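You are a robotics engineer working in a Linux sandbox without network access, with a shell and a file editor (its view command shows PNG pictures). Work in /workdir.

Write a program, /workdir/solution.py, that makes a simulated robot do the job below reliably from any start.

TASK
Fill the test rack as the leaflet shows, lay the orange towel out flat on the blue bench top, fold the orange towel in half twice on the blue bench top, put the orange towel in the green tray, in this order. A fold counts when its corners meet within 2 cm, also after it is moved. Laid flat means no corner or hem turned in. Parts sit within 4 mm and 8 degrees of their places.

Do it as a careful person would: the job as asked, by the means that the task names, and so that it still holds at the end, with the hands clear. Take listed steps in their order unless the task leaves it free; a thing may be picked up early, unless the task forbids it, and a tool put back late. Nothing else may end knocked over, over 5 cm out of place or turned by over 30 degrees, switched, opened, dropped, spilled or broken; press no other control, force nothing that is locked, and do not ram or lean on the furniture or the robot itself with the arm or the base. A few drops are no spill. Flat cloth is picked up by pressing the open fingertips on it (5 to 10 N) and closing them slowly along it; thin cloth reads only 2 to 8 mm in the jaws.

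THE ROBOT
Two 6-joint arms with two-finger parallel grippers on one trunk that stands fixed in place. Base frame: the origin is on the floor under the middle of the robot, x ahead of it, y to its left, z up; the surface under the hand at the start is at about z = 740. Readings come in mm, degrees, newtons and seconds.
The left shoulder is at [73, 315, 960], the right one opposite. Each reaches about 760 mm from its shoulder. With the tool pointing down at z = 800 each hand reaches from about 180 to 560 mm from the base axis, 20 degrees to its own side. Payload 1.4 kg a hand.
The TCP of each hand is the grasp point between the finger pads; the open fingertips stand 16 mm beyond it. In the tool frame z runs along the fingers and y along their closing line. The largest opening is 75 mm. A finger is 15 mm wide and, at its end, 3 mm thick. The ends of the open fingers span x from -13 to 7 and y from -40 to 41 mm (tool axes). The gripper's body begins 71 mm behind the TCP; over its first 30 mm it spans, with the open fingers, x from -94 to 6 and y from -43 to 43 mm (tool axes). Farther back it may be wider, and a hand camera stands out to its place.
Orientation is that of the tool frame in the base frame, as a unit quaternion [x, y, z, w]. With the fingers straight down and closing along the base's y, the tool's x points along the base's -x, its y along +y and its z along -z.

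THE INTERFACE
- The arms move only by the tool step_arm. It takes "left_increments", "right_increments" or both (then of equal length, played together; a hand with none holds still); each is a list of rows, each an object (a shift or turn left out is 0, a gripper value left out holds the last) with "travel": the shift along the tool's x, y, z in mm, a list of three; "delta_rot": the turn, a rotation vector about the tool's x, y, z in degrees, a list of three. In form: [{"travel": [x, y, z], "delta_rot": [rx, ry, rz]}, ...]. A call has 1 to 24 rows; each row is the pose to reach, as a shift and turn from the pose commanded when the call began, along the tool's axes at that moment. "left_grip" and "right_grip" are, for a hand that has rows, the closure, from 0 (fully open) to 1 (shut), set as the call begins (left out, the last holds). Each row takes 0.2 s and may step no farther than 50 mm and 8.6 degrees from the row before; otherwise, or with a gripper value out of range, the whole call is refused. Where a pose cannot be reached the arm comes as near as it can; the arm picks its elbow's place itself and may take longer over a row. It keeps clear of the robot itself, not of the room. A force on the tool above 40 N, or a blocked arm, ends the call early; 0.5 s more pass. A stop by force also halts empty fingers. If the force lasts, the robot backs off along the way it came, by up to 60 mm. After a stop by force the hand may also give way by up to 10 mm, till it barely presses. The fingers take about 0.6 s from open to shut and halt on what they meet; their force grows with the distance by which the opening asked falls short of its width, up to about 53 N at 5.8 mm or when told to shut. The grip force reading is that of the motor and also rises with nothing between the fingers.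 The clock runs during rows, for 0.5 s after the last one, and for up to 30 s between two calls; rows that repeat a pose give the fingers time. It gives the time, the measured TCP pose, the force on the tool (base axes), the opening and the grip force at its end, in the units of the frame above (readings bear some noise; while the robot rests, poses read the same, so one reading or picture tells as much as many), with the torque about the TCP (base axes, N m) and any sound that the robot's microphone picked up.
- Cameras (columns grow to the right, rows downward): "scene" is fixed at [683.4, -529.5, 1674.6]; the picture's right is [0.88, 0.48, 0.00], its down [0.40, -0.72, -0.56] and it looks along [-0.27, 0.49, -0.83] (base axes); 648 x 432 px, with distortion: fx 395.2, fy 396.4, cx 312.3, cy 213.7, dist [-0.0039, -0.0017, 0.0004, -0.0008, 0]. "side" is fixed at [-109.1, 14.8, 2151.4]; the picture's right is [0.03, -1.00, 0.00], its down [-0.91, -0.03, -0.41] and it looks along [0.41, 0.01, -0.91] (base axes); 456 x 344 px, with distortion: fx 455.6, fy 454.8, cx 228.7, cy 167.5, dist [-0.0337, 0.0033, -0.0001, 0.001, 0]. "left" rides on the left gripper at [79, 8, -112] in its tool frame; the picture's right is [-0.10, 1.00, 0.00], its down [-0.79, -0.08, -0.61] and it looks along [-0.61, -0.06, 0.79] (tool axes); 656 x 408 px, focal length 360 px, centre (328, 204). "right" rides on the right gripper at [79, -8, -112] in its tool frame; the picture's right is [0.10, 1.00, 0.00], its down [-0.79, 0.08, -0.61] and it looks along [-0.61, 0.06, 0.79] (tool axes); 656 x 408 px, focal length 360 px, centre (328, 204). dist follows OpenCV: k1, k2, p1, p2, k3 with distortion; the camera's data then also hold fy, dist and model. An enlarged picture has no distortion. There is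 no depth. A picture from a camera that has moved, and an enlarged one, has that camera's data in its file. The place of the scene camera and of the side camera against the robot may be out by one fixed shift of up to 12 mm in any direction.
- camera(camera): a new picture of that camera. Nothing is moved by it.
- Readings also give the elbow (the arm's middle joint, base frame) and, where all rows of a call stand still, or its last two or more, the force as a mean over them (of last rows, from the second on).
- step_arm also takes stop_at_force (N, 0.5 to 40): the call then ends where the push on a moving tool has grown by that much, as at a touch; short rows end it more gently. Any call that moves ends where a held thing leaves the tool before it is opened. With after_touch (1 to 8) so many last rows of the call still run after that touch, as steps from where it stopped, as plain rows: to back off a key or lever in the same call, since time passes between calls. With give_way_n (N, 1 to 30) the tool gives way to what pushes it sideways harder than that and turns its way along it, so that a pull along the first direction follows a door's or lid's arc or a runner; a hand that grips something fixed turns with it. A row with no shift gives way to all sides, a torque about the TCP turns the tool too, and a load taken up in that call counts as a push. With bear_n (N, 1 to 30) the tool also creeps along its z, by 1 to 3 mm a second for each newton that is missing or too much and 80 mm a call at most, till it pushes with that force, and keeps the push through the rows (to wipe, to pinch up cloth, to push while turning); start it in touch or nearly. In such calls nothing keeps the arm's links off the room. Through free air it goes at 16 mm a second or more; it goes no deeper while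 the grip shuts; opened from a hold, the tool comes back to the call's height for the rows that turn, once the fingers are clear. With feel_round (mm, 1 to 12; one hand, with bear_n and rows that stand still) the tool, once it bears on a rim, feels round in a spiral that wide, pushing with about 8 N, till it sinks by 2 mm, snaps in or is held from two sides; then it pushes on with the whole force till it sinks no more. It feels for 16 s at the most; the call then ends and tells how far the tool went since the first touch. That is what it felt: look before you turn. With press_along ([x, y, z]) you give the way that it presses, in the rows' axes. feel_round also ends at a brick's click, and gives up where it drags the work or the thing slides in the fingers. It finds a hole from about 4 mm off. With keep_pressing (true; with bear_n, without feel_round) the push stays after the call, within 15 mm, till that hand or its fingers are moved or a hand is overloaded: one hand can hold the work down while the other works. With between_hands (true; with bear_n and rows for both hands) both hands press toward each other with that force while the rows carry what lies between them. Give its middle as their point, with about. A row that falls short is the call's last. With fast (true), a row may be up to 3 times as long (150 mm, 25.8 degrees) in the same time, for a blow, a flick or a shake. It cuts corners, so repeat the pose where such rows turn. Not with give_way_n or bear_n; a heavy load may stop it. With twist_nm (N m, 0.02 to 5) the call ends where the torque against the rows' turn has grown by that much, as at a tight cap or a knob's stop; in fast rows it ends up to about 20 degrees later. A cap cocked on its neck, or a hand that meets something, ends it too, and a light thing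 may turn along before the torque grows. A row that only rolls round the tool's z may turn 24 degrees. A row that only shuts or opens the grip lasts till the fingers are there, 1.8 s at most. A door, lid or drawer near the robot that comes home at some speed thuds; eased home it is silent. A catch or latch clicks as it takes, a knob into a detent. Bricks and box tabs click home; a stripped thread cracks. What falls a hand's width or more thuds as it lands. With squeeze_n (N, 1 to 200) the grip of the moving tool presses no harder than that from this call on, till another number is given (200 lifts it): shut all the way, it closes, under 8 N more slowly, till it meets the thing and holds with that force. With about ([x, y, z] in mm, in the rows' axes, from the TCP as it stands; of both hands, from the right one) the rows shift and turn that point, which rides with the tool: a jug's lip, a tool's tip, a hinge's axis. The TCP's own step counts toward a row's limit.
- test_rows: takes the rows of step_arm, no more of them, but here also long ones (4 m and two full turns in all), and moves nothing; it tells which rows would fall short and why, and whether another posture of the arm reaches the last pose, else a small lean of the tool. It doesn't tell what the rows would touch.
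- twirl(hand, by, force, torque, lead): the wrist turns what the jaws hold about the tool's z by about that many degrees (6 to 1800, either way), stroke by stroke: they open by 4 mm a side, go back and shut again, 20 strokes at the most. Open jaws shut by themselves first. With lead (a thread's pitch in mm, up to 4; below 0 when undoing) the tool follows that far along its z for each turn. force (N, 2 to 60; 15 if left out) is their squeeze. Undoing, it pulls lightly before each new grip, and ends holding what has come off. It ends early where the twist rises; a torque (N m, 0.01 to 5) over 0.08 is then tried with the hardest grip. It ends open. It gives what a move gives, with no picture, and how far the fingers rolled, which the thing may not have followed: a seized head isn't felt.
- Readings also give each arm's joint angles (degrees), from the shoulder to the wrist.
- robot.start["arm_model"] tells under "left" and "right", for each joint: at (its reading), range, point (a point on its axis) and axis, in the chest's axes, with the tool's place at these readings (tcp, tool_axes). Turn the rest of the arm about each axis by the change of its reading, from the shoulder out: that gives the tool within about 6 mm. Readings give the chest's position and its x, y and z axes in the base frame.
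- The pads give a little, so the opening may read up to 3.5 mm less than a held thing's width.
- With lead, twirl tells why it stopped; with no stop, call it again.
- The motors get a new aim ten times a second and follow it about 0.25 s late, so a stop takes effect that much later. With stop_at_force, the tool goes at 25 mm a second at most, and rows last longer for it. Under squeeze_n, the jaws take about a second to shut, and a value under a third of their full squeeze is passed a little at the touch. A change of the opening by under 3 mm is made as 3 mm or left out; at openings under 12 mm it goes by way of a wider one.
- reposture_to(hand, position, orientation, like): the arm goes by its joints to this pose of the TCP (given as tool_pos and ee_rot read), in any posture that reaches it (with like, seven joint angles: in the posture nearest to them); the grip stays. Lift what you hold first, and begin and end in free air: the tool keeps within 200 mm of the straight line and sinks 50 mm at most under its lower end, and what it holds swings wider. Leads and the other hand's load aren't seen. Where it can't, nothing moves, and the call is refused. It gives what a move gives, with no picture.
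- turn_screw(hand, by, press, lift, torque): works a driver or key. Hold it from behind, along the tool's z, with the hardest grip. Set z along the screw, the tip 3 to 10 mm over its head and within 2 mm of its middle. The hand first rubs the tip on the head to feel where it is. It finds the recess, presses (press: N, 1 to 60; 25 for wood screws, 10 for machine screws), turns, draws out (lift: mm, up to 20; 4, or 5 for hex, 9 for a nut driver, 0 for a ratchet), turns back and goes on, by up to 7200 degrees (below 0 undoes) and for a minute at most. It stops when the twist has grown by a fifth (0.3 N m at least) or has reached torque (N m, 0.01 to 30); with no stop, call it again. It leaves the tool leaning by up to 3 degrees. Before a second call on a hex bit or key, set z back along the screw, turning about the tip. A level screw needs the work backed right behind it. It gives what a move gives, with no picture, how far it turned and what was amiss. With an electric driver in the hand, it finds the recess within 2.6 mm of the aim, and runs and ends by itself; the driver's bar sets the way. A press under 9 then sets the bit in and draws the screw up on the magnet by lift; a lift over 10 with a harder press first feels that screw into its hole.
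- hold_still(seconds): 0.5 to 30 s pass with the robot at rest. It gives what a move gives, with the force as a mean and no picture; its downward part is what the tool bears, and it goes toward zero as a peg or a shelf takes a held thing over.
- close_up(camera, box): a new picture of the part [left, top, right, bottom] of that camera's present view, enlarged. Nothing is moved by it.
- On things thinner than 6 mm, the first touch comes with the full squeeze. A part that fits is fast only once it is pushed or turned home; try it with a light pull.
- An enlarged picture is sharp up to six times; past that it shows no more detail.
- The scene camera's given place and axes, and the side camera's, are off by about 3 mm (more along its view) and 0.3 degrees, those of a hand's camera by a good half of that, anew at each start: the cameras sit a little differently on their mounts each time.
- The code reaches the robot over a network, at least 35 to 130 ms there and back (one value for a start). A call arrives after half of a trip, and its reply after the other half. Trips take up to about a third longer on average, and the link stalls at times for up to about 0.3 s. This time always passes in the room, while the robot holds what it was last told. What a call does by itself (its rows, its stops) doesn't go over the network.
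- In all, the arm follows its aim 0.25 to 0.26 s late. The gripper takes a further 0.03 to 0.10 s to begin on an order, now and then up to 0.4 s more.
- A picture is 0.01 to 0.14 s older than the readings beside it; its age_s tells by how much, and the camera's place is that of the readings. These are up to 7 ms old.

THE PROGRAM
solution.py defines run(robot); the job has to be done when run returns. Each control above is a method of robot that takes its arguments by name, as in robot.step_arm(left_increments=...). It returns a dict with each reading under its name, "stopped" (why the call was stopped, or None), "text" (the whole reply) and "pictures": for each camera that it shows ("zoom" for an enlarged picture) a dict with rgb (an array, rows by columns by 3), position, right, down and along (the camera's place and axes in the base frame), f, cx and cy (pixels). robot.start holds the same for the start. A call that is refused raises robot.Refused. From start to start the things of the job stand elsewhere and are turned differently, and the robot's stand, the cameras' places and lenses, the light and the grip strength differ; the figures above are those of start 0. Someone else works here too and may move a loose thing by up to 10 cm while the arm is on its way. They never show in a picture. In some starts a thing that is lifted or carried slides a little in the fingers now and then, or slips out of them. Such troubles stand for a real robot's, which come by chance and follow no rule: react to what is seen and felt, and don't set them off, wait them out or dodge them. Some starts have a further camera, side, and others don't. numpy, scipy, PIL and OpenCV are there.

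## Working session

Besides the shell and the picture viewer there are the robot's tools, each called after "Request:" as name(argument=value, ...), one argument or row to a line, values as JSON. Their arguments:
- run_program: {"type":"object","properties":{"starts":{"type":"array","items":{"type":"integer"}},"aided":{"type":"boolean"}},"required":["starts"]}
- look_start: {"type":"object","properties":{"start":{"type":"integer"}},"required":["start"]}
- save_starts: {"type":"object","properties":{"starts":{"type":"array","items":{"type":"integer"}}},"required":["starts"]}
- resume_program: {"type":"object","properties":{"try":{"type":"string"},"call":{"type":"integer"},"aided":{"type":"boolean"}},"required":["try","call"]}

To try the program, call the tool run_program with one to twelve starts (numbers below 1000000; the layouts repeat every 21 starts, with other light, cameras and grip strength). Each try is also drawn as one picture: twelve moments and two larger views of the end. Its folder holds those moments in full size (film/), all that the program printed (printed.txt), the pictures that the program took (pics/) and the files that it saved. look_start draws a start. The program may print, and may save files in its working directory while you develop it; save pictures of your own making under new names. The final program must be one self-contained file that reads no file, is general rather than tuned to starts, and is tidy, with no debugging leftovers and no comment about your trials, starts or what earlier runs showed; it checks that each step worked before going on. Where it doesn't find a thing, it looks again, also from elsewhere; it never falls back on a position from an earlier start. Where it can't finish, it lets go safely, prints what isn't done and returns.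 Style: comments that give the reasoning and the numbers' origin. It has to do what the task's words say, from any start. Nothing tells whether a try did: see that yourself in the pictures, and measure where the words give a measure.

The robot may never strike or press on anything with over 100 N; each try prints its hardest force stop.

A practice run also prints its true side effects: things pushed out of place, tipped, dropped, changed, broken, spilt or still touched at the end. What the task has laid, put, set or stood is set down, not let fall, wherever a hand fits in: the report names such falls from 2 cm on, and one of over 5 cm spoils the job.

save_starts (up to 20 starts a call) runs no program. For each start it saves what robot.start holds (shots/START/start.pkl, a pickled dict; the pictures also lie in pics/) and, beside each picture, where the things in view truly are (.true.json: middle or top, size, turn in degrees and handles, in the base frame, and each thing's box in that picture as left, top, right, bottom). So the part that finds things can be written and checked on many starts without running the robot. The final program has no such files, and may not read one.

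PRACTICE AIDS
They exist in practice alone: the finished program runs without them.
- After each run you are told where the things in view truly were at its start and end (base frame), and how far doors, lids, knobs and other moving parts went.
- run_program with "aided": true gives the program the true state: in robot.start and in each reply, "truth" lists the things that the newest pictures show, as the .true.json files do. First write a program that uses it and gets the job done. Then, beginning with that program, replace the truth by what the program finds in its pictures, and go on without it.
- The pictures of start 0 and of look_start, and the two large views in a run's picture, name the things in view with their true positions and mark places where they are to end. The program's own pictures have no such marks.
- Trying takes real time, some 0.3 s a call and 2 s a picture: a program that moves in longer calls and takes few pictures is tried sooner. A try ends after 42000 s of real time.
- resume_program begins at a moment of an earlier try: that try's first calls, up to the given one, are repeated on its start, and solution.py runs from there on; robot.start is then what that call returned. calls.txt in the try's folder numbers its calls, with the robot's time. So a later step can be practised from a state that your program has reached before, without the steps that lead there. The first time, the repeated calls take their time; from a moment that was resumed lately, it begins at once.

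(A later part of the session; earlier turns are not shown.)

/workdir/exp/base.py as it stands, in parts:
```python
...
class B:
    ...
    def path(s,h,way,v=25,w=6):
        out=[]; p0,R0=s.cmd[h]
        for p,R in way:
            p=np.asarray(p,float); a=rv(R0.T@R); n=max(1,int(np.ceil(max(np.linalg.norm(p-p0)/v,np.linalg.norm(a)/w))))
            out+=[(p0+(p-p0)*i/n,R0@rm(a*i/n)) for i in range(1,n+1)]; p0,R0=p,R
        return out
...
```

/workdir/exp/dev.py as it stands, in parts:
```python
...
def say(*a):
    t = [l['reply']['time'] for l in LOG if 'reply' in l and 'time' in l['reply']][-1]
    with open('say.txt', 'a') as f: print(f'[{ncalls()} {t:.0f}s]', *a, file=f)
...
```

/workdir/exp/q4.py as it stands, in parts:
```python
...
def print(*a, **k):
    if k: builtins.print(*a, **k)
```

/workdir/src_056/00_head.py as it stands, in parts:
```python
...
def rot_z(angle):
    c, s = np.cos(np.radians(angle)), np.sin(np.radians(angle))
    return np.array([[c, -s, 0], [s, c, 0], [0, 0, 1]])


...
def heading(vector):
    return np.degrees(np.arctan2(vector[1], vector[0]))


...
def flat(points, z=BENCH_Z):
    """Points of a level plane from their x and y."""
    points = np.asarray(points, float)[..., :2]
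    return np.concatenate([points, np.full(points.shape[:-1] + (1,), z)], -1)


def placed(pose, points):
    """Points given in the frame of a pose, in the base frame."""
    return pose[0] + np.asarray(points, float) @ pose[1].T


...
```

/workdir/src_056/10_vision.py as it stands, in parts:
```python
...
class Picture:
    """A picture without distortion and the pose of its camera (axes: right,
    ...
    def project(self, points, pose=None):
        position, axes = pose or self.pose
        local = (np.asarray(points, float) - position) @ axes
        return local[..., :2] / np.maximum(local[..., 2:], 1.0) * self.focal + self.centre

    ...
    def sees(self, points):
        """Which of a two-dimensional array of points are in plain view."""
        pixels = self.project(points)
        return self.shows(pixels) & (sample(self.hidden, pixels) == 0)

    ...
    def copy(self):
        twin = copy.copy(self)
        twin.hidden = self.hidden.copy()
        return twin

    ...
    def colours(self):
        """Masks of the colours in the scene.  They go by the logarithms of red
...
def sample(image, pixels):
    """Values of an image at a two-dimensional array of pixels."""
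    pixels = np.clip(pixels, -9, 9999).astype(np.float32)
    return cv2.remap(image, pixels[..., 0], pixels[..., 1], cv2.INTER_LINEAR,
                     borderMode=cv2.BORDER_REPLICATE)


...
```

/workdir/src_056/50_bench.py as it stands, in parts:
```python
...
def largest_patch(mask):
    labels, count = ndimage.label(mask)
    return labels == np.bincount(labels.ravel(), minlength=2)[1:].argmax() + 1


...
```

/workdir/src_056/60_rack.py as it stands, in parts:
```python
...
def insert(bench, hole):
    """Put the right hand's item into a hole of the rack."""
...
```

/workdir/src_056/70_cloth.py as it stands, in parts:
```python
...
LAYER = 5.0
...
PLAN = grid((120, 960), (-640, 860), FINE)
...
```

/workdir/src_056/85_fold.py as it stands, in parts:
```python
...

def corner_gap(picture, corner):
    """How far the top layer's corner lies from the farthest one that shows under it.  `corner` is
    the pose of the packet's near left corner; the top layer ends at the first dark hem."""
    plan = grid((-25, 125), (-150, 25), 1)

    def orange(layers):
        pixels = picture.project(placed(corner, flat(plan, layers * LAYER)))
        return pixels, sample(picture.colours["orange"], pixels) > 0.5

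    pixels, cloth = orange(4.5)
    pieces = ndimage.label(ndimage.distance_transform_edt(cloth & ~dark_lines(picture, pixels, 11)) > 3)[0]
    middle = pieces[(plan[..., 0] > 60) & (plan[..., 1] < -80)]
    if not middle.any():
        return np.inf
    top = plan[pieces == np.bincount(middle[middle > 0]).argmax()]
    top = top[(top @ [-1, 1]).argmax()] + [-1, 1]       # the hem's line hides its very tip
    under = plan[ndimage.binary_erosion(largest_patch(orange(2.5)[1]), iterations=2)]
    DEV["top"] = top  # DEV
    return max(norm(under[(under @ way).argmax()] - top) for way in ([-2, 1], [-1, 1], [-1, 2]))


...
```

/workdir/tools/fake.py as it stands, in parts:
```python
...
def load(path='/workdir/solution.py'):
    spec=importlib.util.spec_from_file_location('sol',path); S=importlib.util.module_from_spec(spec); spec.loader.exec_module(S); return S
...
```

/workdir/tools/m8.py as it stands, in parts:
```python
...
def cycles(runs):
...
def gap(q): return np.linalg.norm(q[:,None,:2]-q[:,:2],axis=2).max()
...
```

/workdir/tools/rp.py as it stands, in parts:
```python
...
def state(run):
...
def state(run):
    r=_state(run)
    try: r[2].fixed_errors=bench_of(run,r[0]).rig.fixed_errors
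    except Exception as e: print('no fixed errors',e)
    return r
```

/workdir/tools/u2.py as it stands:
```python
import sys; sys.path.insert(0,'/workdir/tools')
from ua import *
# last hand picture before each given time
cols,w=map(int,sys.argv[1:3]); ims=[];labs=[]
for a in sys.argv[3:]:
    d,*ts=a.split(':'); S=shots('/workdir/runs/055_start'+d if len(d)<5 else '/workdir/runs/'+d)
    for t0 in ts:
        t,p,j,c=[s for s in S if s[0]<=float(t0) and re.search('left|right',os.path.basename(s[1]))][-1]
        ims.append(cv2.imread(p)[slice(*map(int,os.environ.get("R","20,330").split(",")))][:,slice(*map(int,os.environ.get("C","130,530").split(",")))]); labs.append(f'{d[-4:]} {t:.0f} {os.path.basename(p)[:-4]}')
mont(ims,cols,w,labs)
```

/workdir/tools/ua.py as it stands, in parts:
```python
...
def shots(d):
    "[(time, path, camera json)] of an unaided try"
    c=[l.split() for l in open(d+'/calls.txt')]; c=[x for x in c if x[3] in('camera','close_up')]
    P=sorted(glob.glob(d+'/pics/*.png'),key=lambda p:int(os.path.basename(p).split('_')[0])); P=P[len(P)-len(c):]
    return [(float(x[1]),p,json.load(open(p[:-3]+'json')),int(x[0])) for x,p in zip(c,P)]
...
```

Request:
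run_program(
  starts=[1024,1025,1026,1027,1028,1029,1030,1031,1032,1033,1034,1035],
)

```text
start 1024: the program ran to its end; ended at 882 s after 427 calls; force stops 0; side effects: none; picture: runs/056_start1024/film.png
truly, at the start (base frame, mm): acidity test bottle middle [298.0, 208.0, 776.0], turned -50.0 degrees; sample vial middle [296.0, 142.0, 770.0], turned 97.0 degrees; ammonia test bottle middle [365.0, 426.0, 776.0], turned -80.0 degrees; sample vial middle [258.0, 400.0, 770.0], turned 90.0 degrees; nitrite test bottle middle [294.0, 582.0, 776.0], turned -147.0 degrees; sample vial middle [311.0, 481.0, 770.0], turned -57.0 degrees; sample cup middle [262.0, 305.0, 765.0], turned -43.0 degrees; orange towel middle [517.0, 315.0, 761.0], its own corners [[515.0, 346.0, 742.0], [581.0, 241.0, 744.0], [508.0, 212.0, 772.0], [423.0, 398.0, 743.0]], 28% lying open; blue bench top top [565.0, 40.0, 740.0], turned -90.0 degrees; green tray top [480.0, -300.0, 744.0], turned -90.0 degrees; test rack middle [295.0, -280.0, 754.0], turned -90.0 degrees; towel tray middle [480.0, -300.0, 755.0], turned -90.0 degrees
truly, at the end (base frame, mm): acidity test bottle middle [317.0, -211.0, 782.0], turned -126.0 degrees; sample vial middle [273.0, -212.0, 776.0], turned -90.0 degrees; ammonia test bottle middle [316.0, -255.0, 782.0], turned 175.0 degrees; sample vial middle [272.0, -255.0, 776.0], turned 0.0 degrees; nitrite test bottle middle [316.0, -299.0, 782.0], turned 107.0 degrees; sample vial middle [272.0, -299.0, 776.0], turned -90.0 degrees; sample cup middle [294.0, -347.0, 771.0], turned -164.0 degrees; orange towel middle [472.0, -302.0, 756.0], its own corners [[406.0, -216.0, 747.0], [399.0, -222.0, 765.0], [398.0, -207.0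, 757.0], [402.0, -210.0, 752.0]], 26% lying open; blue bench top top [565.0, 40.0, 740.0], turned -90.0 degrees; green tray top [480.0, -301.0, 744.0], turned -90.0 degrees; test rack middle [295.0, -280.0, 754.0], turned -90.0 degrees; towel tray middle [480.0, -301.0, 755.0], turned -90.0 degrees
Done after 684 s: laying the towel flat.
Done after 744 s: the first fold.
The folded towel's corners lie 15 mm apart.
Done after 806 s: the second fold.
The folded towel's corners lie 14 mm apart.
Done after 874 s: putting the towel in the tray.

start 1025: the program ran to its end; ended at 1331 s after 565 calls; force stops 0; side effects: none; picture: runs/056_start1025/film.png
truly, at the start (base frame, mm): acidity test bottle middle [520.0, 427.0, 776.0], turned -41.0 degrees; sample vial middle [289.0, 486.0, 770.0], turned 70.0 degrees; ammonia test bottle middle [396.0, 317.0, 776.0], turned -81.0 degrees; sample vial middle [363.0, 187.0, 770.0], turned 166.0 degrees; nitrite test bottle middle [435.0, 438.0, 776.0], turned -155.0 degrees; sample vial middle [306.0, 429.0, 770.0], turned 145.0 degrees; sample cup middle [378.0, 125.0, 765.0], turned 15.0 degrees; orange towel middle [568.0, 288.0, 762.0], its own corners [[568.0, 323.0, 743.0], [645.0, 220.0, 743.0], [572.0, 188.0, 771.0], [470.0, 364.0, 743.0]], 28% lying open; blue bench top top [615.0, -10.0, 740.0], turned -90.0 degrees; green tray top [530.0, -350.0, 744.0], turned -90.0 degrees; test rack middle [345.0, -330.0, 754.0], turned -90.0 degrees
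truly, at the end (base frame, mm): acidity test bottle middle [333.0, 55.0, 753.0], turned 11.0 degrees; sample vial middle [289.0, 486.0, 770.0], turned 70.0 degrees; ammonia test bottle middle [396.0, 317.0, 776.0], turned -81.0 degrees; sample vial middle [363.0, 187.0, 770.0], turned 166.0 degrees; nitrite test bottle middle [435.0, 438.0, 776.0], turned -155.0 degrees; sample vial middle [306.0, 429.0, 770.0], turned 145.0 degrees; sample cup middle [378.0, 125.0, 765.0], turned 15.0 degrees; orange towel middle [568.0, 288.0, 762.0], its own corners [[568.0, 323.0, 743.0], [645.0, 220.0, 743.0], [572.0, 188.0, 771.0], [470.0, 364.0, 743.0]], 28% lying open; blue bench top top [615.0, -10.0, 740.0], turned -90.0 degrees; green tray top [530.0, -350.0, 744.0], turned -90.0 degrees; test rack middle [345.0, -330.0, 754.0], turned -90.0 degrees; towel tray middle [530.0, -350.0, 755.0], turned -90.0 degrees
Trying again: a move ended early: stopped in row 21 (left hand): the held thing left the tool; the commanded pose is now the measured one.
Trying again: the blue bottle is no longer where it was seen.
Trying again: the blue bottle is no longer where it was seen.
Trying again: the blue bottle is no longer where it was seen.
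Trying again: the blue bottle is no longer where it was seen.
Trying again: the blue bottle is no longer where it was seen.
Trying again: the blue bottle is no longer where it was seen.
Trying again: the blue bottle is no longer where it was seen.
Trying again: the blue bottle is no longer where it was seen.
Trying again: the blue bottle is no longer where it was seen.
Trying again: the blue bottle is no longer where it was seen.
Trying again: the blue bottle is no longer where it was seen.
Trying again: the blue bottle is no longer where it was seen.
Trying again: the blue bottle is no longer where it was seen.
Trying again: the blue bottle is no longer where it was seen.
Trying again: the blue bottle is no longer where it was seen.
Trying again: the blue bottle is no longer where it was seen.
Giving up: missing in the rack: blue bottle, green bottle, red bottle, vial, vial, vial, cup.  Not done: filling the rack, laying the towel flat, the first fold, the second fold, putting the towel in the tray.

start 1026: the program ran to its end; ended at 3088 s after 1395 calls; force stops 0; side effects: none; picture: runs/056_start1026/film.png
truly, at the start (base frame, mm): acidity test bottle middle [408.0, 515.0, 776.0], turned 158.0 degrees; sample vial middle [406.0, 271.0, 770.0], turned 151.0 degrees; ammonia test bottle middle [314.0, 493.0, 776.0], turned 141.0 degrees; sample vial middle [326.0, 124.0, 770.0], turned -47.0 degrees; nitrite test bottle middle [450.0, 612.0, 776.0], turned -42.0 degrees; sample vial middle [379.0, 457.0, 770.0], turned -139.0 degrees; sample cup middle [303.0, 329.0, 765.0], turned -88.0 degrees; orange towel middle [567.0, 361.0, 760.0], its own corners [[576.0, 396.0, 743.0], [616.0, 278.0, 743.0], [535.0, 243.0, 747.0],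 [502.0, 466.0, 743.0]], 31% lying open; blue bench top top [615.0, 90.0, 740.0], turned -90.0 degrees; green tray top [530.0, -250.0, 744.0], turned -90.0 degrees; test rack middle [345.0, -230.0, 754.0], turned -90.0 degrees
truly, at the end (base frame, mm): acidity test bottle middle [367.0, -162.0, 782.0], turned 158.0 degrees; sample vial middle [323.0, -205.0, 776.0], turned 90.0 degrees; ammonia test bottle middle [366.0, -205.0, 782.0], turned 35.0 degrees; sample vial middle [324.0, -162.0, 776.0], turned 0.0 degrees; nitrite test bottle middle [366.0, -249.0, 782.0], turned 156.0 degrees; sample vial middle [322.0, -250.0, 776.0], turned 180.0 degrees; sample cup middle [344.0, -299.0, 771.0], turned 170.0 degrees; orange towel middle [519.0, -251.0, 756.0], its own corners [[444.0, -156.0, 757.0], [449.0, -157.0, 752.0], [455.0, -165.0, 747.0], [445.0, -171.0, 770.0]], 27% lying open; blue bench top top [615.0, 90.0, 740.0], turned -90.0 degrees; green tray top [530.0, -251.0, 744.0], turned -90.0 degrees; test rack middle [345.0, -230.0, 754.0], turned -90.0 degrees
Done after 1083 s: laying the towel flat.
Done after 1143 s: the first fold.
The folded towel's corners lie 20 mm apart.
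Trying again: the second fold has not worked; it covers [146. 214.] mm.
Trying again: the hem that lies open ends at neither hand.
Done after 1816 s: laying the towel flat.
Done after 1877 s: the first fold.
The folded towel's corners lie 19 mm apart.
Trying again: the second fold has not worked; it covers [151. 218.] mm.
Trying again: a move ended early: stopped in row 22 (left hand): the held thing left the tool; the commanded pose is now the measured one.
Trying again: no corner of the towel lay free.
Trying again: the hem that lies open ends at neither hand.
Trying again: the hem that lies open ends at neither hand.
Done after 2885 s: laying the towel flat.
Done after 2946 s: the first fold.
The folded towel's corners lie 16 mm apart.
Done after 3006 s: the second fold.
The folded towel's corners lie 16 mm apart.
Done after 3082 s: putting the towel in the tray.

start 1027: the program ran to its end; ended at 2073 s after 969 calls; force stops 0; side effects: none; picture: runs/056_start1027/film.png
truly, at the start (base frame, mm): acidity test bottle middle [490.0, 496.0, 776.0], turned -177.0 degrees; sample vial middle [392.0, 472.0, 770.0], turned -17.0 degrees; ammonia test bottle middle [471.0, 264.0, 776.0], turned 117.0 degrees; sample vial middle [351.0, 121.0, 770.0], turned 71.0 degrees; nitrite test bottle middle [371.0, 365.0, 776.0], turned 150.0 degrees; sample vial middle [424.0, 349.0, 770.0], turned -2.0 degrees; sample cup middle [328.0, 184.0, 765.0], turned -134.0 degrees; orange towel middle [639.0, 321.0, 760.0], its own corners [[654.0, 358.0, 743.0], [688.0, 242.0, 744.0], [605.0, 206.0, 745.0], [582.0, 435.0, 743.0]], 30% lying open; blue bench top top [665.0, 40.0, 740.0], turned -90.0 degrees; green tray top [580.0, -300.0, 744.0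], turned -90.0 degrees; test rack middle [395.0, -280.0, 754.0], turned -90.0 degrees
truly, at the end (base frame, mm): acidity test bottle middle [417.0, -212.0, 782.0], turned 77.0 degrees; sample vial middle [372.0, -299.0, 776.0], turned -89.0 degrees; ammonia test bottle middle [417.0, -256.0, 782.0], turned 13.0 degrees; sample vial middle [372.0, -211.0, 776.0], turned -90.0 degrees; nitrite test bottle middle [416.0, -299.0, 782.0], turned -16.0 degrees; sample vial middle [372.0, -256.0, 776.0], turned -90.0 degrees; sample cup middle [394.0, -349.0, 771.0], turned 120.0 degrees; orange towel middle [573.0, -301.0, 756.0], its own corners [[511.0, -213.0, 747.0], [507.0, -216.0, 764.0], [503.0, -202.0, 757.0], [504.0, -206.0, 752.0]], 27% lying open; blue bench top top [665.0, 40.0, 740.0], turned -90.0 degrees; green tray top [580.0, -300.0, 744.0], turned -90.0 degrees; test rack middle [395.0, -280.0, 754.0], turned -90.0 degrees
Trying again: the hem that lies open ends at neither hand.
Done after 1337 s: laying the towel flat.
Done after 1395 s: the first fold.
Trying again: the second fold has not worked; it covers [141. 211.] mm.
Trying again: a move ended early: stopped in row 4 (left hand): the held thing left the tool; the commanded pose is now the measured one.
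Done after 1893 s: laying the towel flat.
Done after 1951 s: the first fold.
The folded towel's corners lie 14 mm apart.
Done after 2010 s: the second fold.
The folded towel's corners lie 14 mm apart.
Done after 2066 s: putting the towel in the tray.

start 1028: the program ran to its end; ended at 1230 s after 587 calls; force stops 0; side effects: none; picture: runs/056_start1028/film.png
truly, at the start (base frame, mm): acidity test bottle middle [363.0, 465.0, 776.0], turned -35.0 degrees; sample vial middle [244.0, 227.0, 770.0], turned -47.0 degrees; ammonia test bottle middle [278.0, 282.0, 776.0], turned -157.0 degrees; sample vial middle [458.0, 202.0, 770.0], turned 73.0 degrees; nitrite test bottle middle [321.0, 383.0, 776.0], turned 82.0 degrees; sample vial middle [354.0, 161.0, 770.0], turned -18.0 degrees; sample cup middle [277.0, 129.0, 765.0], turned -179.0 degrees; orange towel middle [489.0, 398.0, 762.0], its own corners [[485.0, 433.0, 743.0], [576.0, 349.0, 744.0], [510.0, 301.0, 769.0], [385.0, 462.0, 743.0]], 27% lying open; blue bench top top [565.0, 40.0, 740.0], turned -90.0 degrees; green tray top [480.0, -300.0, 744.0], turned -90.0 degrees; test rack middle [295.0, -280.0, 754.0], turned -90.0 degrees; towel tray middle [480.0, -300.0, 755.0], turned -90.0 degrees
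truly, at the end (base frame, mm): acidity test bottle middle [317.0, -211.0, 782.0], turned -52.0 degrees; sample vial middle [273.0, -300.0, 776.0], turned -90.0 degrees; ammonia test bottle middle [316.0, -256.0, 782.0], turned 113.0 degrees; sample vial middle [273.0, -256.0, 776.0], turned 0.0 degrees; nitrite test bottle middle [317.0, -299.0, 782.0], turned -21.0 degrees; sample vial middle [272.0, -212.0, 776.0], turned -90.0 degrees; sample cup middle [295.0, -349.0, 771.0], turned 122.0 degrees; orange towel middle [472.0, -309.0, 756.0], its own corners [[415.0, -208.0, 751.0], [405.0, -216.0, 757.0], [405.0, -212.0, 762.0], [404.0, -227.0, 747.0]], 27% lying open; blue bench top top [565.0, 40.0, 740.0], turned -90.0 degrees; green tray top [480.0, -300.0, 744.0], turned -90.0 degrees; test rack middle [295.0, -280.0, 754.0], turned -90.0 degrees; towel tray middle [480.0, -300.0, 755.0], turned -90.0 degrees
Trying again: the hem that lies open ends at neither hand.
Trying again: the hem that lies open ends at neither hand.
Trying again: the hem that lies open ends at neither hand.
Done after 1041 s: laying the towel flat.
Done after 1100 s: the first fold.
The folded towel's corners lie 11 mm apart.
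Done after 1164 s: the second fold.
The folded towel's corners lie 9 mm apart.
Done after 1223 s: putting the towel in the tray.

start 1029: the program ran to its end; ended at 6375 s after 2933 calls; force stops 0; side effects: none; picture: runs/056_start1029/film.png
truly, at the start (base frame, mm): acidity test bottle middle [392.0, 314.0, 776.0], turned -128.0 degrees; sample vial middle [426.0, 520.0, 770.0], turned -171.0 degrees; ammonia test bottle middle [397.0, 372.0, 776.0], turned 100.0 degrees; sample vial middle [285.0, 208.0, 770.0], turned -103.0 degrees; nitrite test bottle middle [321.0, 422.0, 776.0], turned -164.0 degrees; sample vial middle [501.0, 118.0, 770.0], turned 124.0 degrees; sample cup middle [360.0, 111.0, 765.0], turned 174.0 degrees; orange towel middle [586.0, 337.0, 762.0], its own corners [[588.0, 374.0, 743.0], [655.0, 268.0, 744.0], [582.0, 230.0, 769.0], [496.0, 429.0, 743.0]], 29% lying open; blue bench top top [615.0, -10.0, 740.0], turned -90.0 degrees; green tray top [530.0, -350.0, 744.0], turned -90.0 degrees; test rack middle [345.0, -330.0, 754.0], turned -90.0 degrees
truly, at the end (base frame, mm): acidity test bottle middle [366.0, -261.0, 782.0], turned -116.0 degrees; sample vial middle [323.0, -350.0, 776.0], turned 91.0 degrees; ammonia test bottle middle [366.0, -305.0, 782.0], turned -7.0 degrees; sample vial middle [322.0, -305.0, 776.0], turned -180.0 degrees; nitrite test bottle middle [367.0, -350.0, 782.0], turned 90.0 degrees; sample vial middle [322.0, -262.0, 776.0], turned 90.0 degrees; sample cup middle [345.0, -398.0, 771.0], turned 144.0 degrees; orange towel middle [528.0, -357.0, 757.0], its own corners [[446.0, -274.0, 762.0], [461.0, -276.0, 747.0], [462.0, -275.0, 753.0], [453.0, -256.0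, 759.0]], 28% lying open; blue bench top top [615.0, -10.0, 740.0], turned -90.0 degrees; green tray top [527.0, -352.0, 744.0], turned -91.0 degrees; test rack middle [345.0, -330.0, 754.0], turned -90.0 degrees; towel tray middle [527.0, -352.0, 755.0], turned -91.0 degrees
ed pose is now the measured one.
Trying again: the towel has not unfolded as it hung.
Trying again: the towel has not unfolded as it hung.
Trying again: the hem that lies open ends at neither hand.
Trying again: the hem that lies open ends at neither hand.
Done after 1606 s: laying the towel flat.
Trying again: a move ended early: out of reach.
Trying again: the right hand has caught both flaps.
Done after 1981 s: laying the towel flat.
Trying again: the first fold has not worked; it covers [149. 419.] mm.
Done after 2246 s: laying the towel flat.
Trying again: a move ended early: out of reach.
Trying again: the hem that lies open ends at neither hand.
Done after 2537 s: laying the towel flat.
Trying again: a move ended early: out of reach.
Trying again: the towel has not unfolded as it hung.
Trying again: the hem that lies open ends at neither hand.
Trying again: the hem that lies open ends at neither hand.
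Done after 3232 s: laying the towel flat.
Trying again: a move ended early: out of reach.
Done after 3509 s: laying the towel flat.
Trying again: a move ended early: out of reach.
Done after 3784 s: laying the towel flat.
Trying again: a move ended early: out of reach.
Done after 4198 s: laying the towel flat.
Trying again: a move ended early: out of reach.
Done after 4587 s: laying the towel flat.
Done after 4645 s: the first fold.
The folded towel's corners lie 18 mm apart.
Done after 4709 s: the second fold.
The folded towel's corners lie 22 mm apart.
Trying again: putting the towel in the tray has not worked; it covers [156. 226.] mm.
Trying again: the towel lay beyond the left hand's reach.
Trying again: the hem that lies open ends at neither hand.
Done after 5331 s: laying the towel flat.
Trying again: a move ended early: out of reach.
Done after 5704 s: laying the towel flat.
Done after 5762 s: the first fold.
The folded towel's corners lie 17 mm apart.
Done after 5816 s: the second fold.
The folded towel's corners lie 19 mm apart.
Trying again: putting the towel in the tray has not worked; it covers [157. 221.] mm.
Trying again: the towel lay beyond the left hand's reach.
Done after 6127 s: laying the towel flat.
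Done after 6185 s: the first fold.
Trying again: the left hand does not catch both layers.
The folded towel's corners lie 21 mm apart.
Not done: bringing them within 2 cm.  There is no time to fold it anew.
Done after 6310 s: the second fold.
The folded towel's corners lie 19 mm apart.
Done after 6369 s: putting the towel in the tray.

start 1030: the program ran to its end; ended at 991 s after 470 calls; force stops 0; side effects: none; picture: runs/056_start1030/film.png
truly, at the start (base frame, mm): acidity test bottle middle [476.0, 261.0, 776.0], turned 53.0 degrees; sample vial middle [406.0, 388.0, 770.0], turned -119.0 degrees; ammonia test bottle middle [444.0, 504.0, 776.0], turned -142.0 degrees; sample vial middle [396.0, 260.0, 770.0], turned -59.0 degrees; nitrite test bottle middle [482.0, 329.0, 776.0], turned -44.0 degrees; sample vial middle [426.0, 136.0, 770.0], turned 92.0 degrees; sample cup middle [548.0, 114.0, 765.0], turned -94.0 degrees; orange towel middle [693.0, 331.0, 762.0], its own corners [[703.0, 366.0, 743.0], [755.0, 250.0, 744.0], [684.0, 229.0, 778.0], [619.0, 435.0, 744.0]], 28% lying open; blue bench top top [715.0, -10.0, 740.0], turned -90.0 degrees; green tray top [630.0, -350.0, 744.0], turned -90.0 degrees; test rack middle [445.0, -330.0, 754.0], turned -90.0 degrees
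truly, at the end (base frame, mm): acidity test bottle middle [467.0, -261.0, 782.0], turned 67.0 degrees; sample vial middle [423.0, -349.0, 776.0], turned -180.0 degrees; ammonia test bottle middle [466.0, -305.0, 782.0], turned 112.0 degrees; sample vial middle [422.0, -305.0, 776.0], turned -90.0 degrees; nitrite test bottle middle [466.0, -349.0, 782.0], turned -150.0 degrees; sample vial middle [423.0, -261.0, 776.0], turned 90.0 degrees; sample cup middle [444.0, -398.0, 771.0], turned 142.0 degrees; orange towel middle [619.0, -362.0, 756.0], its own corners [[563.0, -266.0, 747.0], [558.0, -274.0, 769.0], [558.0, -259.0, 757.0], [558.0, -262.0, 752.0]], 27% lying open; blue bench top top [715.0, -10.0, 740.0], turned -90.0 degrees; green tray top [630.0, -350.0, 744.0], turned -90.0 degrees; test rack middle [445.0, -330.0, 754.0], turned -90.0 degrees
Done after 800 s: laying the towel flat.
Done after 857 s: the first fold.
The folded towel's corners lie 13 mm apart.
Done after 914 s: the second fold.
The folded towel's corners lie 14 mm apart.
Done after 981 s: putting the towel in the tray.

start 1031: the program ran to its end; ended at 1379 s after 648 calls; force stops 0; side effects: none; picture: runs/056_start1031/film.png
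truly, at the start (base frame, mm): acidity test bottle middle [346.0, 180.0, 776.0], turned 147.0 degrees; sample vial middle [256.0, 543.0, 770.0], turned -137.0 degrees; ammonia test bottle middle [334.0, 466.0, 776.0], turned -174.0 degrees; sample vial middle [322.0, 677.0, 770.0], turned 18.0 degrees; nitrite test bottle middle [279.0, 426.0, 776.0], turned 30.0 degrees; sample vial middle [295.0, 317.0, 770.0], turned 164.0 degrees; sample cup middle [356.0, 570.0, 765.0], turned 17.0 degrees; orange towel middle [499.0, 417.0, 762.0], its own corners [[495.0, 453.0, 743.0], [576.0, 357.0, 743.0], [509.0, 313.0, 776.0], [395.0, 492.0, 743.0]], 28% lying open; blue bench top top [565.0, 140.0, 740.0], turned -90.0 degrees; green tray top [480.0, -200.0, 744.0], turned -90.0 degrees; test rack middle [295.0, -180.0, 754.0], turned -90.0 degrees; towel tray middle [480.0, -200.0, 755.0], turned -90.0 degrees
truly, at the end (base frame, mm): acidity test bottle middle [317.0, -112.0, 782.0], turned 178.0 degrees; sample vial middle [273.0, -156.0, 776.0], turned 180.0 degrees; ammonia test bottle middle [316.0, -155.0, 782.0], turned 78.0 degrees; sample vial middle [272.0, -199.0, 776.0], turned 0.0 degrees; nitrite test bottle middle [316.0, -200.0, 782.0], turned -75.0 degrees; sample vial middle [272.0, -112.0, 776.0], turned 90.0 degrees; sample cup middle [294.0, -249.0, 771.0], turned -88.0 degrees; orange towel middle [467.0, -205.0, 756.0], its own corners [[398.0, -119.0, 747.0], [403.0, -119.0, 767.0], [400.0, -103.0, 758.0], [396.0, -115.0, 753.0]], 26% lying open; blue bench top top [565.0, 140.0, 740.0], turned -90.0 degrees; green tray top [480.0, -200.0, 744.0], turned -90.0 degrees; test strip pack middle [280.0, -895.0, 756.0], turned -89.0 degrees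; barley pellet pack middle [365.0, -895.0, 759.0], turned -89.0 degrees
Trying again: the hem that lies open ends at neither hand.
Trying again: the towel has not unfolded as it hung.
Done after 1184 s: laying the towel flat.
Done after 1248 s: the first fold.
The folded towel's corners lie 16 mm apart.
Done after 1308 s: the second fold.
The folded towel's corners lie 16 mm apart.
Done after 1370 s: putting the towel in the tray.

start 1032: the program ran to its end; ended at 867 s after 409 calls; force stops 0; side effects: none; picture: runs/056_start1032/film.png
truly, at the start (base frame, mm): acidity test bottle middle [320.0, 118.0, 776.0], turned 98.0 degrees; sample vial middle [312.0, 366.0, 770.0], turned -126.0 degrees; ammonia test bottle middle [368.0, 273.0, 776.0], turned -117.0 degrees; sample vial middle [250.0, 183.0, 770.0], turned 18.0 degrees; nitrite test bottle middle [246.0, 306.0, 776.0], turned 120.0 degrees; sample vial middle [360.0, 526.0, 770.0], turned 39.0 degrees; sample cup middle [266.0, 545.0, 765.0], turned -128.0 degrees; orange towel middle [521.0, 330.0, 762.0], its own corners [[524.0, 367.0, 743.0], [600.0, 263.0, 743.0], [531.0, 225.0, 767.0], [423.0, 412.0, 743.0]], 28% lying open; blue bench top top [565.0, 40.0, 740.0], turned -90.0 degrees; green tray top [480.0, -300.0, 744.0], turned -90.0 degrees; test rack middle [295.0, -280.0, 754.0], turned -90.0 degrees; towel tray middle [480.0, -300.0, 755.0], turned -90.0 degrees
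truly, at the end (base frame, mm): acidity test bottle middle [317.0, -211.0, 782.0], turned 143.0 degrees; sample vial middle [273.0, -256.0, 776.0], turned -180.0 degrees; ammonia test bottle middle [316.0, -256.0, 782.0], turned 137.0 degrees; sample vial middle [272.0, -211.0, 776.0], turned 0.0 degrees; nitrite test bottle middle [317.0, -298.0, 782.0], turned 15.0 degrees; sample vial middle [272.0, -299.0, 776.0], turned 0.0 degrees; sample cup middle [294.0, -348.0, 771.0], turned 125.0 degrees; orange towel middle [473.0, -303.0, 756.0], its own corners [[412.0, -214.0, 747.0], [400.0, -220.0, 769.0], [403.0, -205.0, 758.0], [408.0, -208.0, 753.0]], 26% lying open; blue bench top top [565.0, 40.0, 740.0], turned -90.0 degrees; green tray top [480.0, -300.0, 744.0], turned -90.0 degrees; test rack middle [295.0, -280.0, 754.0], turned -90.0 degrees; towel tray middle [480.0, -300.0, 755.0], turned -90.0 degrees
Done after 677 s: laying the towel flat.
Done after 734 s: the first fold.
The folded towel's corners lie 17 mm apart.
Done after 796 s: the second fold.
The folded towel's corners lie 15 mm apart.
Done after 860 s: putting the towel in the tray.

start 1033: the program ran to its end; ended at 836 s after 412 calls; force stops 0; side effects: none; picture: runs/056_start1033/film.png
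truly, at the start (base frame, mm): acidity test bottle middle [462.0, 262.0, 776.0], turned -80.0 degrees; sample vial middle [420.0, 462.0, 770.0], turned 144.0 degrees; ammonia test bottle middle [367.0, 101.0, 776.0], turned 87.0 degrees; sample vial middle [423.0, 201.0, 770.0], turned -64.0 degrees; nitrite test bottle middle [472.0, 547.0, 776.0], turned 40.0 degrees; sample vial middle [391.0, 532.0, 770.0], turned -61.0 degrees; sample cup middle [347.0, 365.0, 765.0], turned -15.0 degrees; orange towel middle [604.0, 316.0, 761.0], its own corners [[612.0, 355.0, 743.0], [672.0, 245.0, 744.0], [606.0, 212.0, 775.0], [521.0, 414.0, 743.0]], 29% lying open; blue bench top top [665.0, 40.0, 740.0], turned -90.0 degrees; green tray top [580.0, -300.0, 744.0], turned -90.0 degrees; test rack middle [395.0, -280.0, 754.0], turned -90.0 degrees
truly, at the end (base frame, mm): acidity test bottle middle [417.0, -212.0, 782.0], turned -110.0 degrees; sample vial middle [373.0, -256.0, 776.0], turned 90.0 degrees; ammonia test bottle middle [416.0, -256.0, 782.0], turned 88.0 degrees; sample vial middle [372.0, -212.0, 776.0], turned -90.0 degrees; nitrite test bottle middle [416.0, -300.0, 782.0], turned -92.0 degrees; sample vial middle [372.0, -300.0, 776.0], turned -90.0 degrees; sample cup middle [394.0, -348.0, 771.0], turned -120.0 degrees; orange towel middle [573.0, -306.0, 756.0], its own corners [[514.0, -213.0, 747.0], [511.0, -219.0, 766.0], [509.0, -207.0, 758.0], [510.0, -208.0, 752.0]], 26% lying open; blue bench top top [665.0, 40.0, 740.0], turned -90.0 degrees; green tray top [580.0, -300.0, 744.0], turned -90.0 degrees; test rack middle [395.0, -280.0, 754.0], turned -90.0 degrees
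Done after 649 s: laying the towel flat.
Done after 708 s: the first fold.
The folded towel's corners lie 12 mm apart.
Done after 768 s: the second fold.
The folded towel's corners lie 10 mm apart.
Done after 829 s: putting the towel in the tray.

start 1034: the program ran to its end; ended at 943 s after 447 calls; force stops 0; side effects: none; picture: runs/056_start1034/film.png
truly, at the start (base frame, mm): acidity test bottle middle [274.0, 206.0, 776.0], turned 4.0 degrees; sample vial middle [358.0, 500.0, 770.0], turned -143.0 degrees; ammonia test bottle middle [393.0, 420.0, 776.0], turned 23.0 degrees; sample vial middle [388.0, 197.0, 770.0], turned -143.0 degrees; nitrite test bottle middle [326.0, 398.0, 776.0], turned -82.0 degrees; sample vial middle [452.0, 145.0, 770.0], turned 159.0 degrees; sample cup middle [391.0, 123.0, 765.0], turned -116.0 degrees; orange towel middle [486.0, 238.0, 761.0], its own corners [[498.0, 267.0, 743.0], [546.0, 149.0, 743.0], [466.0, 154.0, 799.0], [413.0, 343.0, 743.0]], 31% lying open; blue bench top top [615.0, -10.0, 740.0], turned -90.0 degrees; green tray top [530.0, -350.0, 744.0], turned -90.0 degrees; test rack middle [345.0, -330.0, 754.0], turned -90.0 degrees
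truly, at the end (base frame, mm): acidity test bottle middle [367.0, -262.0, 782.0], turned 63.0 degrees; sample vial middle [322.0, -349.0, 776.0], turned 179.0 degrees; ammonia test bottle middle [366.0, -305.0, 782.0], turned -83.0 degrees; sample vial middle [322.0, -306.0, 776.0], turned -180.0 degrees; nitrite test bottle middle [366.0, -349.0, 782.0], turned 173.0 degrees; sample vial middle [322.0, -261.0, 776.0], turned 90.0 degrees; sample cup middle [344.0, -398.0, 771.0], turned 65.0 degrees; orange towel middle [522.0, -358.0, 756.0], its own corners [[459.0, -270.0, 747.0], [458.0, -273.0, 766.0], [452.0, -258.0, 757.0], [458.0, -263.0, 752.0]], 27% lying open; blue bench top top [615.0, -10.0, 740.0], turned -90.0 degrees; green tray top [529.0, -351.0, 744.0], turned -90.0 degrees; test rack middle [345.0, -330.0, 754.0], turned -90.0 degrees; towel tray middle [529.0, -351.0, 755.0], turned -90.0 degrees
Trying again: the cup is no longer where it was seen.
Done after 758 s: laying the towel flat.
Done after 817 s: the first fold.
The folded towel's corners lie 18 mm apart.
Done after 875 s: the second fold.
The folded towel's corners lie 16 mm apart.
Done after 936 s: putting the towel in the tray.

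start 1035: the program ran to its end; ended at 1166 s after 547 calls; force stops 0; side effects: none; picture: runs/056_start1035/film.png
truly, at the start (base frame, mm): acidity test bottle middle [410.0, 327.0, 776.0], turned 109.0 degrees; sample vial middle [481.0, 228.0, 770.0], turned -80.0 degrees; ammonia test bottle middle [402.0, 397.0, 776.0], turned -60.0 degrees; sample vial middle [552.0, 453.0, 770.0], turned 164.0 degrees; nitrite test bottle middle [337.0, 399.0, 776.0], turned -30.0 degrees; sample vial middle [343.0, 250.0, 770.0], turned -100.0 degrees; sample cup middle [478.0, 155.0, 765.0], turned -84.0 degrees; orange towel middle [581.0, 256.0, 763.0], its own corners [[581.0, 293.0, 743.0], [652.0, 190.0, 744.0], [586.0, 151.0, 776.0], [484.0, 340.0, 743.0]], 28% lying open; blue bench top top [665.0, -10.0, 740.0], turned -90.0 degrees; green tray top [580.0, -350.0, 744.0], turned -90.0 degrees; test rack middle [395.0, -330.0, 754.0], turned -90.0 degrees
truly, at the end (base frame, mm): acidity test bottle middle [417.0, -262.0, 782.0], turned 122.0 degrees; sample vial middle [373.0, -261.0, 776.0], turned -180.0 degrees; ammonia test bottle middle [416.0, -304.0, 782.0], turned -165.0 degrees; sample vial middle [373.0, -349.0, 776.0], turned 90.0 degrees; nitrite test bottle middle [416.0, -348.0, 782.0], turned -136.0 degrees; sample vial middle [373.0, -305.0, 776.0], turned -180.0 degrees; sample cup middle [395.0, -398.0, 771.0], turned 172.0 degrees; orange towel middle [579.0, -360.0, 756.0], its own corners [[519.0, -267.0, 747.0], [514.0, -274.0, 766.0], [515.0, -259.0, 758.0], [517.0, -261.0, 752.0]], 26% lying open; blue bench top top [665.0, -10.0, 740.0], turned -90.0 degrees; green tray top [580.0, -350.0, 744.0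], turned -90.0 degrees; test rack middle [395.0, -330.0, 754.0], turned -90.0 degrees
Done after 968 s: laying the towel flat.
Done after 1026 s: the first fold.
The folded towel's corners lie 13 mm apart.
Done after 1086 s: the second fold.
The folded towel's corners lie 15 mm apart.
Done after 1160 s: putting the towel in the tray.
```

```bash
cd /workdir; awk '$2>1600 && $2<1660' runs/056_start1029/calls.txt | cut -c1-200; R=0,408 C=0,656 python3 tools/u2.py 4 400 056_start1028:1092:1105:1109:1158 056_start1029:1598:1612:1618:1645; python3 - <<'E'
import sys; sys.path.insert(0,'/workdir/tools')
from ua import *
for t,p,j,c in shots('/workdir/runs/056_start1029'):
    if 1590<t<1650 and re.search('left|right',p): print(round(t),p[-14:],np.int32(j['position']),np.round(j['along'],2))
E
grep -n "out of reach" -B22 -A6 src/20_motion.py | cut -c1-150
```

```text
761 1602.0 s step_arm
762 1602.0 s camera
763 1606.1 s step_arm
764 1611.5 s step_arm
765 1612.5 s step_arm
766 1612.5 s camera
767 1618.0 s step_arm
768 1619.8 s step_arm
769 1619.8 s camera
770 1623.2 s step_arm
771 1624.8 s step_arm
772 1628.0 s step_arm
773 1629.7 s step_arm
774 1634.7 s step_arm
775 1639.9 s step_arm
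776 1641.5 s step_arm
777 1643.6 s step_arm
778 1643.7 s camera
779 1643.8 s camera
780 1649.2 s step_arm
781 1650.2 s step_arm
782 1651.0 s reposture_to
783 1652.2 s step_arm
784 1653.7 s step_arm
785 1655.0 s step_arm
786 1656.5 s step_arm
1600 s/814_left.png [ 201  115 1078] [ 0.53 -0.18 -0.83]
1602 s/816_left.png [ 268  109 1113] [ 0.75 -0.09 -0.66]
1612 s/820_left.png [444 292 972] [-0.06 -0.62 -0.78]
1620 /823_right.png [ 444 -226  964] [-0.12  0.62 -0.77]
153-        for k in range(count):
154-            aims = [arm.lead(arm.reading_for(path[min(k, len(path) - 1)]))
155-                    for arm, path in zip(arms, paths.values())]
156-            pairs = list(zip(rows[-1], aims))
157-            parts = int(max(max(norm(b[0] - a[0]) / ROW_TRAVEL,
158-                                norm(turn_of(b[1] @ a[1].T)) / ROW_TURN) for a, b in pairs)) + 1
159-            rows += [[blend(a, b, (n + 1) / parts) for a, b in pairs] for n in range(parts)]
160-        before = [arm.read for arm in arms]
161-        for first in range(1, len(rows), 24):
162-            self.send(arms, rows[first:first + 24], options)
163-        if free:
164-            for arm, read in zip(arms, before):
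165-                arm.learn_lag(read)
166-
167-    def send(self, arms, rows, options):
168-        increments = {}
169-        for arm, aims in zip(arms, zip(*rows)):
170-            steps = [compose(inverse(arm.aim), aim) for aim in aims]
171-            increments[f"{arm.hand}_increments"] = [
172-                {"travel": shift.tolist(), "delta_rot": turn_of(axes).tolist()} for shift, axes in steps]
173-            arm.aim = aims[-1]
174-        self.order(self.robot.step_arm, **increments, **options)
175:        if self.reply["stopped"] or "out of reach" in self.reply["text"]:
176-            for arm in arms:
177-                arm.astray = True
178-            # A row that falls only a little short does no harm.
179-            if self.reply["stopped"] or any(abs(joints_for(arm.hand, arm.aim) - arm.read).max() > 8 for arm in arms):
180-                for arm in arms:
181-                    arm.target, arm.aim = arm.read, forward(arm.hand, arm.read)
182:                raise Trouble(f"a move ended early: {self.reply['stopped'] or 'out of reach'}")
183-
184-    def move(self, hand, *poses, step=40.0, **options):
185-        """Go through the poses along straight lines."""
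186-        path = [self.arms[hand].goal]
187-        for pose in poses:
188-            path += line(path[-1], pose, step)
```

View /workdir/v/p.png

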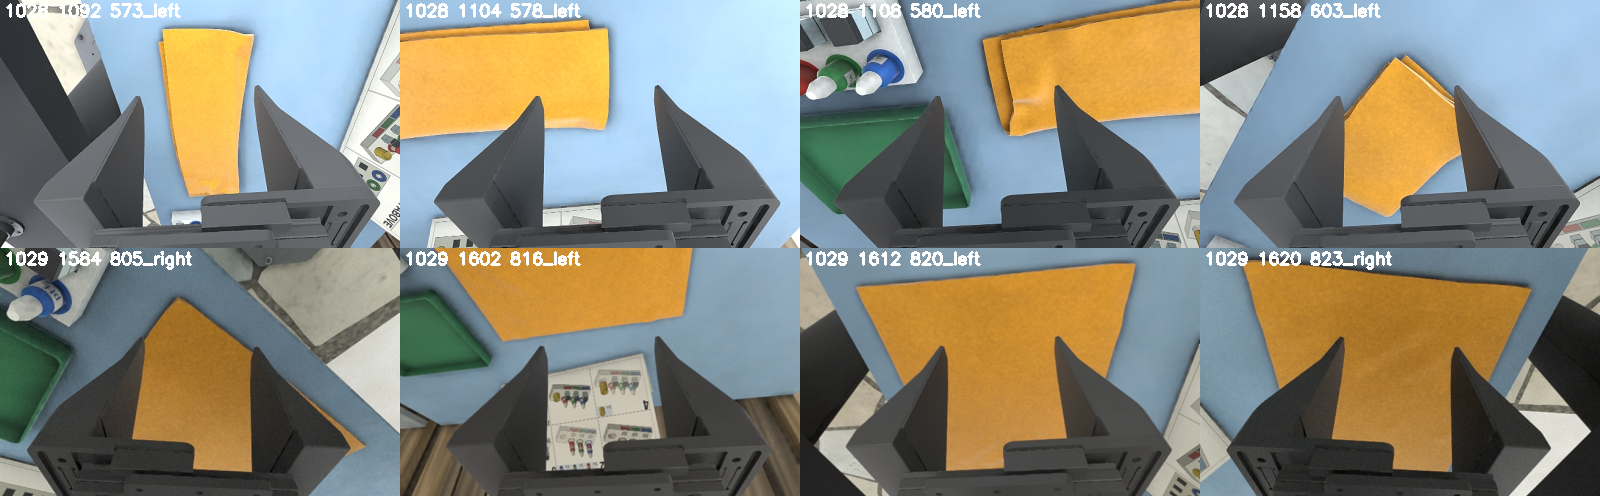

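```bash
cd /workdir; grep -n "def park" -A10 src/50_bench.py; grep -n "def jump" -A16 src/20_motion.py; python3 - <<'E'
def sub(f, a, b):
    s = open(f).read(); assert s.count(a) == 1, (f, a, s.count(a)); open(f, 'w').write(s.replace(a, b))
F='src/85_fold.py'
sub(F,'''def corner_gap(picture, corner):
    """How far the top layer's corner lies from the farthest one that shows under it.  `corner` is
    the pose of the packet's near left corner; the top layer ends at the first dark hem."""''','''def corner_gap(picture, corner, layers=4):
    """How far the top layer's corner lies from the farthest one that shows under it.  `corner` is a
    pose there, with the cloth along x and against y; the top layer ends at the first dark hem."""''')
sub(F,'''    def orange(layers):
        pixels = picture.project(placed(corner, flat(plan, layers * LAYER)))''','''    def orange(layer):
        pixels = picture.project(placed(corner, flat(plan, (layer + 0.5) * LAYER)))''')
sub(F,"orange(4.5)","orange(layers)"); sub(F,"orange(2.5)","orange(layers / 2)")
E
./build.sh exp/t6.py exp/q1.py >/dev/null; cat > tools/z10.py <<'E'
from rp import *
from m8 import cycles,gap
import itertools,json
for run,Cs in itertools.groupby(list(cycles(['054','053'])),key=lambda C:C['run']):
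    Cs=[C for C in Cs if len(C['corner'])>=2 and C['var'][0]==1]
    if not Cs: continue
    S,L,rig,P,pic,_=state(run); lines=open(f'/workdir/runs/{run}/say.txt').read().splitlines()
    for C in Cs:
        n=[int(l[1:].split()[0]) for l in lines if '] corner [' in l and int(l[1:].split()[0])>C['nfold1']][1]
        p=[p for p in P if p['n']<=n and p['cam']=='left'][-1]; (a,_),(b,T)=C['corner'][:2]
        f=S.rot_z(S.heading(S.flat(a)-S.flat(b))-90)
        g=S.corner_gap(pic(p),(S.flat(b),f*[1,-1,1]),2)
        print(C['id'],'seen',round(g,1),'R',np.int32((T[2]-T[3])[:2]),'L',np.int32((T[1]-T[0])[:2]),'packet',round(gap(C['fold2'])) if 'fold2' in C else '-',flush=True)
f='/workdir/runs/056_start1028/pics/580_left'; j=json.load(open(f+'.json')); d={k:(np.array(v) if isinstance(v,list) else v) for k,v in j.items()}; d['rgb']=cv2.imread(f+'.png')[...,::-1].copy()
q=S.Picture('left',d); G=S.flat(S.PLAN,750); m=S.largest_patch(q.sees(G)&(S.sample(q.colours['orange'],q.project(G))>.5)); c=S.PLAN[m]; b=c[(c@[1,1]).argmin()]
print('1028',b,[S.corner_gap(q,(S.flat(b),S.rot_z(y)*[1,-1,1]),2) for y in(0,5,-5)])
E
cd tools; timeout 200 python3 z10.py 2>&1 | tail -45
```

```text
300:    def park(self, hand):
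301-        if norm(self.rig.arms[hand].goal[0] - PARKED[hand][0]) > 40:
302-            self.travel(hand, PARKED[hand])
303-
304-    # -- getting ready
305-
306-    def find_rack(self):
307-        """Look for the rack with the fixed cameras, then with the hands."""
308-        def pictures():
309-            yield from map(self.rig.look, self.rig.fixed)
310-            for hand in ("right", "left"):
135:    def jump(self, hand, pose):
136-        """Go to a pose by the joints.  This also makes the aim known again
137-        after a call that has changed it by itself."""
138-        arm = self.arms[hand]
139-        arm.rebase()
140-        aim = arm.lead(arm.reading_for(pose))
141-        q, side = joints_for(hand, aim).tolist(), SIDE[hand]
142-        self.order(self.robot.reposture_to, hand=hand, position=aim[0].tolist(),
143-                   orientation=Rotation.from_matrix(aim[1]).as_quat().tolist(),
144-                   like=[-side * q[0], q[1], 0, q[2], q[3], 90 + side * q[4], side * q[5]])
145-        arm.aim, arm.astray = aim, False
146-
147-    def play(self, paths, free=True, **options):
148-        """Take the hands along their lists of poses, all in the same time.
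149-        `free` says that they touch nothing on the way."""
150-        count = max(len(path) for path in paths.values())
151-        arms = [self.arms[hand] for hand in paths]
Traceback (most recent call last):
  File "/workdir/tools/z10.py", line 9, in <module>
    n=[int(l[1:].split()[0]) for l in lines if '] corner [' in l and int(l[1:].split()[0])>C['nfold1']][1]
                                                                                           ~^^^^^^^^^^
KeyError: 'nfold1'
```

```bash
cd /workdir/tools; sed -i "s/C\['nfold1'\]/int(C['id'][4:])/" z10.py; timeout 200 python3 z10.py 2>&1 | tail -45
```

```text
187:829 seen 2.0 R [-10   0] L [-6  1] packet 18
190:635 seen 3.2 R [-17   0] L [-11   1] packet 23
192:725 seen 3.6 R [-3  3] L [-9  5] packet 15
193:602 seen 2.0 R [-12   4] L [-4  1] packet 16
194:281 seen 1.0 R [-7  4] L [-8  4] packet 17
194:427 seen 2.2 R [-8  0] L [-10   1] packet 18
195:246 seen 20.8 R [-17  12] L [-1 13] packet 16
195:458 seen 2.0 R [-10   4] L [-6  4] packet 15
197:881 seen 2.8 R [-9  0] L [-11   2] packet 19
199:296 seen 8.5 R [-6  6] L [-1  3] packet 13
200:510 seen 5.0 R [-4  4] L [-4  5] packet 19
200:932 seen 1.0 R [-7  2] L [-9  5] packet 16
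201:201 seen 5.0 R [-5  4] L [-8  7] packet 15
201:579 seen 17.5 R [-9 16] L [23 18] packet 40
202:203 seen 5.0 R [-2  6] L [-2  5] packet 14
202:657 seen 12.5 R [-6 12] L [ 4 11] packet 20
202:868 seen 23.3 R [12 18] L [13 16] packet -
203:197 seen 2.2 R [-3  2] L [-5  2] packet 17
203:600 seen 11.7 R [-2 11] L [ 2 14] packet 17
203:842 seen 17.5 R [-9 14] L [ 5 15] packet 16
204:433 seen 7.8 R [-5  5] L [-3  3] packet 12
204:794 seen 19.8 R [-12  15] L [ 1 15] packet 20
205:373 seen 7.6 R [-8  5] L [-4  2] packet 16
205:628 seen 5.8 R [-5  3] L [-9  3] packet 15
205:890 seen 19.4 R [15 11] L [-35  21] packet 35
206:695 seen 18.0 R [10 13] L [ 3 18] packet 18
207:201 seen 8.6 R [-8  5] L [-8  2] packet 17
208:431 seen 2.0 R [-15   1] L [-12   2] packet 21
208:743 seen 10.0 R [-7  8] L [-5  8] packet 16
209:201 seen 1.0 R [-9  4] L [-7  5] packet 14
209:438 seen 2.2 R [-42 -10] L [-16   1] packet 30
209:741 seen 5.8 R [-6  4] L [-8  3] packet 16
209:1023 seen 1.4 R [-3  2] L [-8  3] packet 15
1028 [ 300. -110.] [np.float64(20.024984394500787), np.float64(20.223748416156685), np.float64(26.92582403567252)]
```

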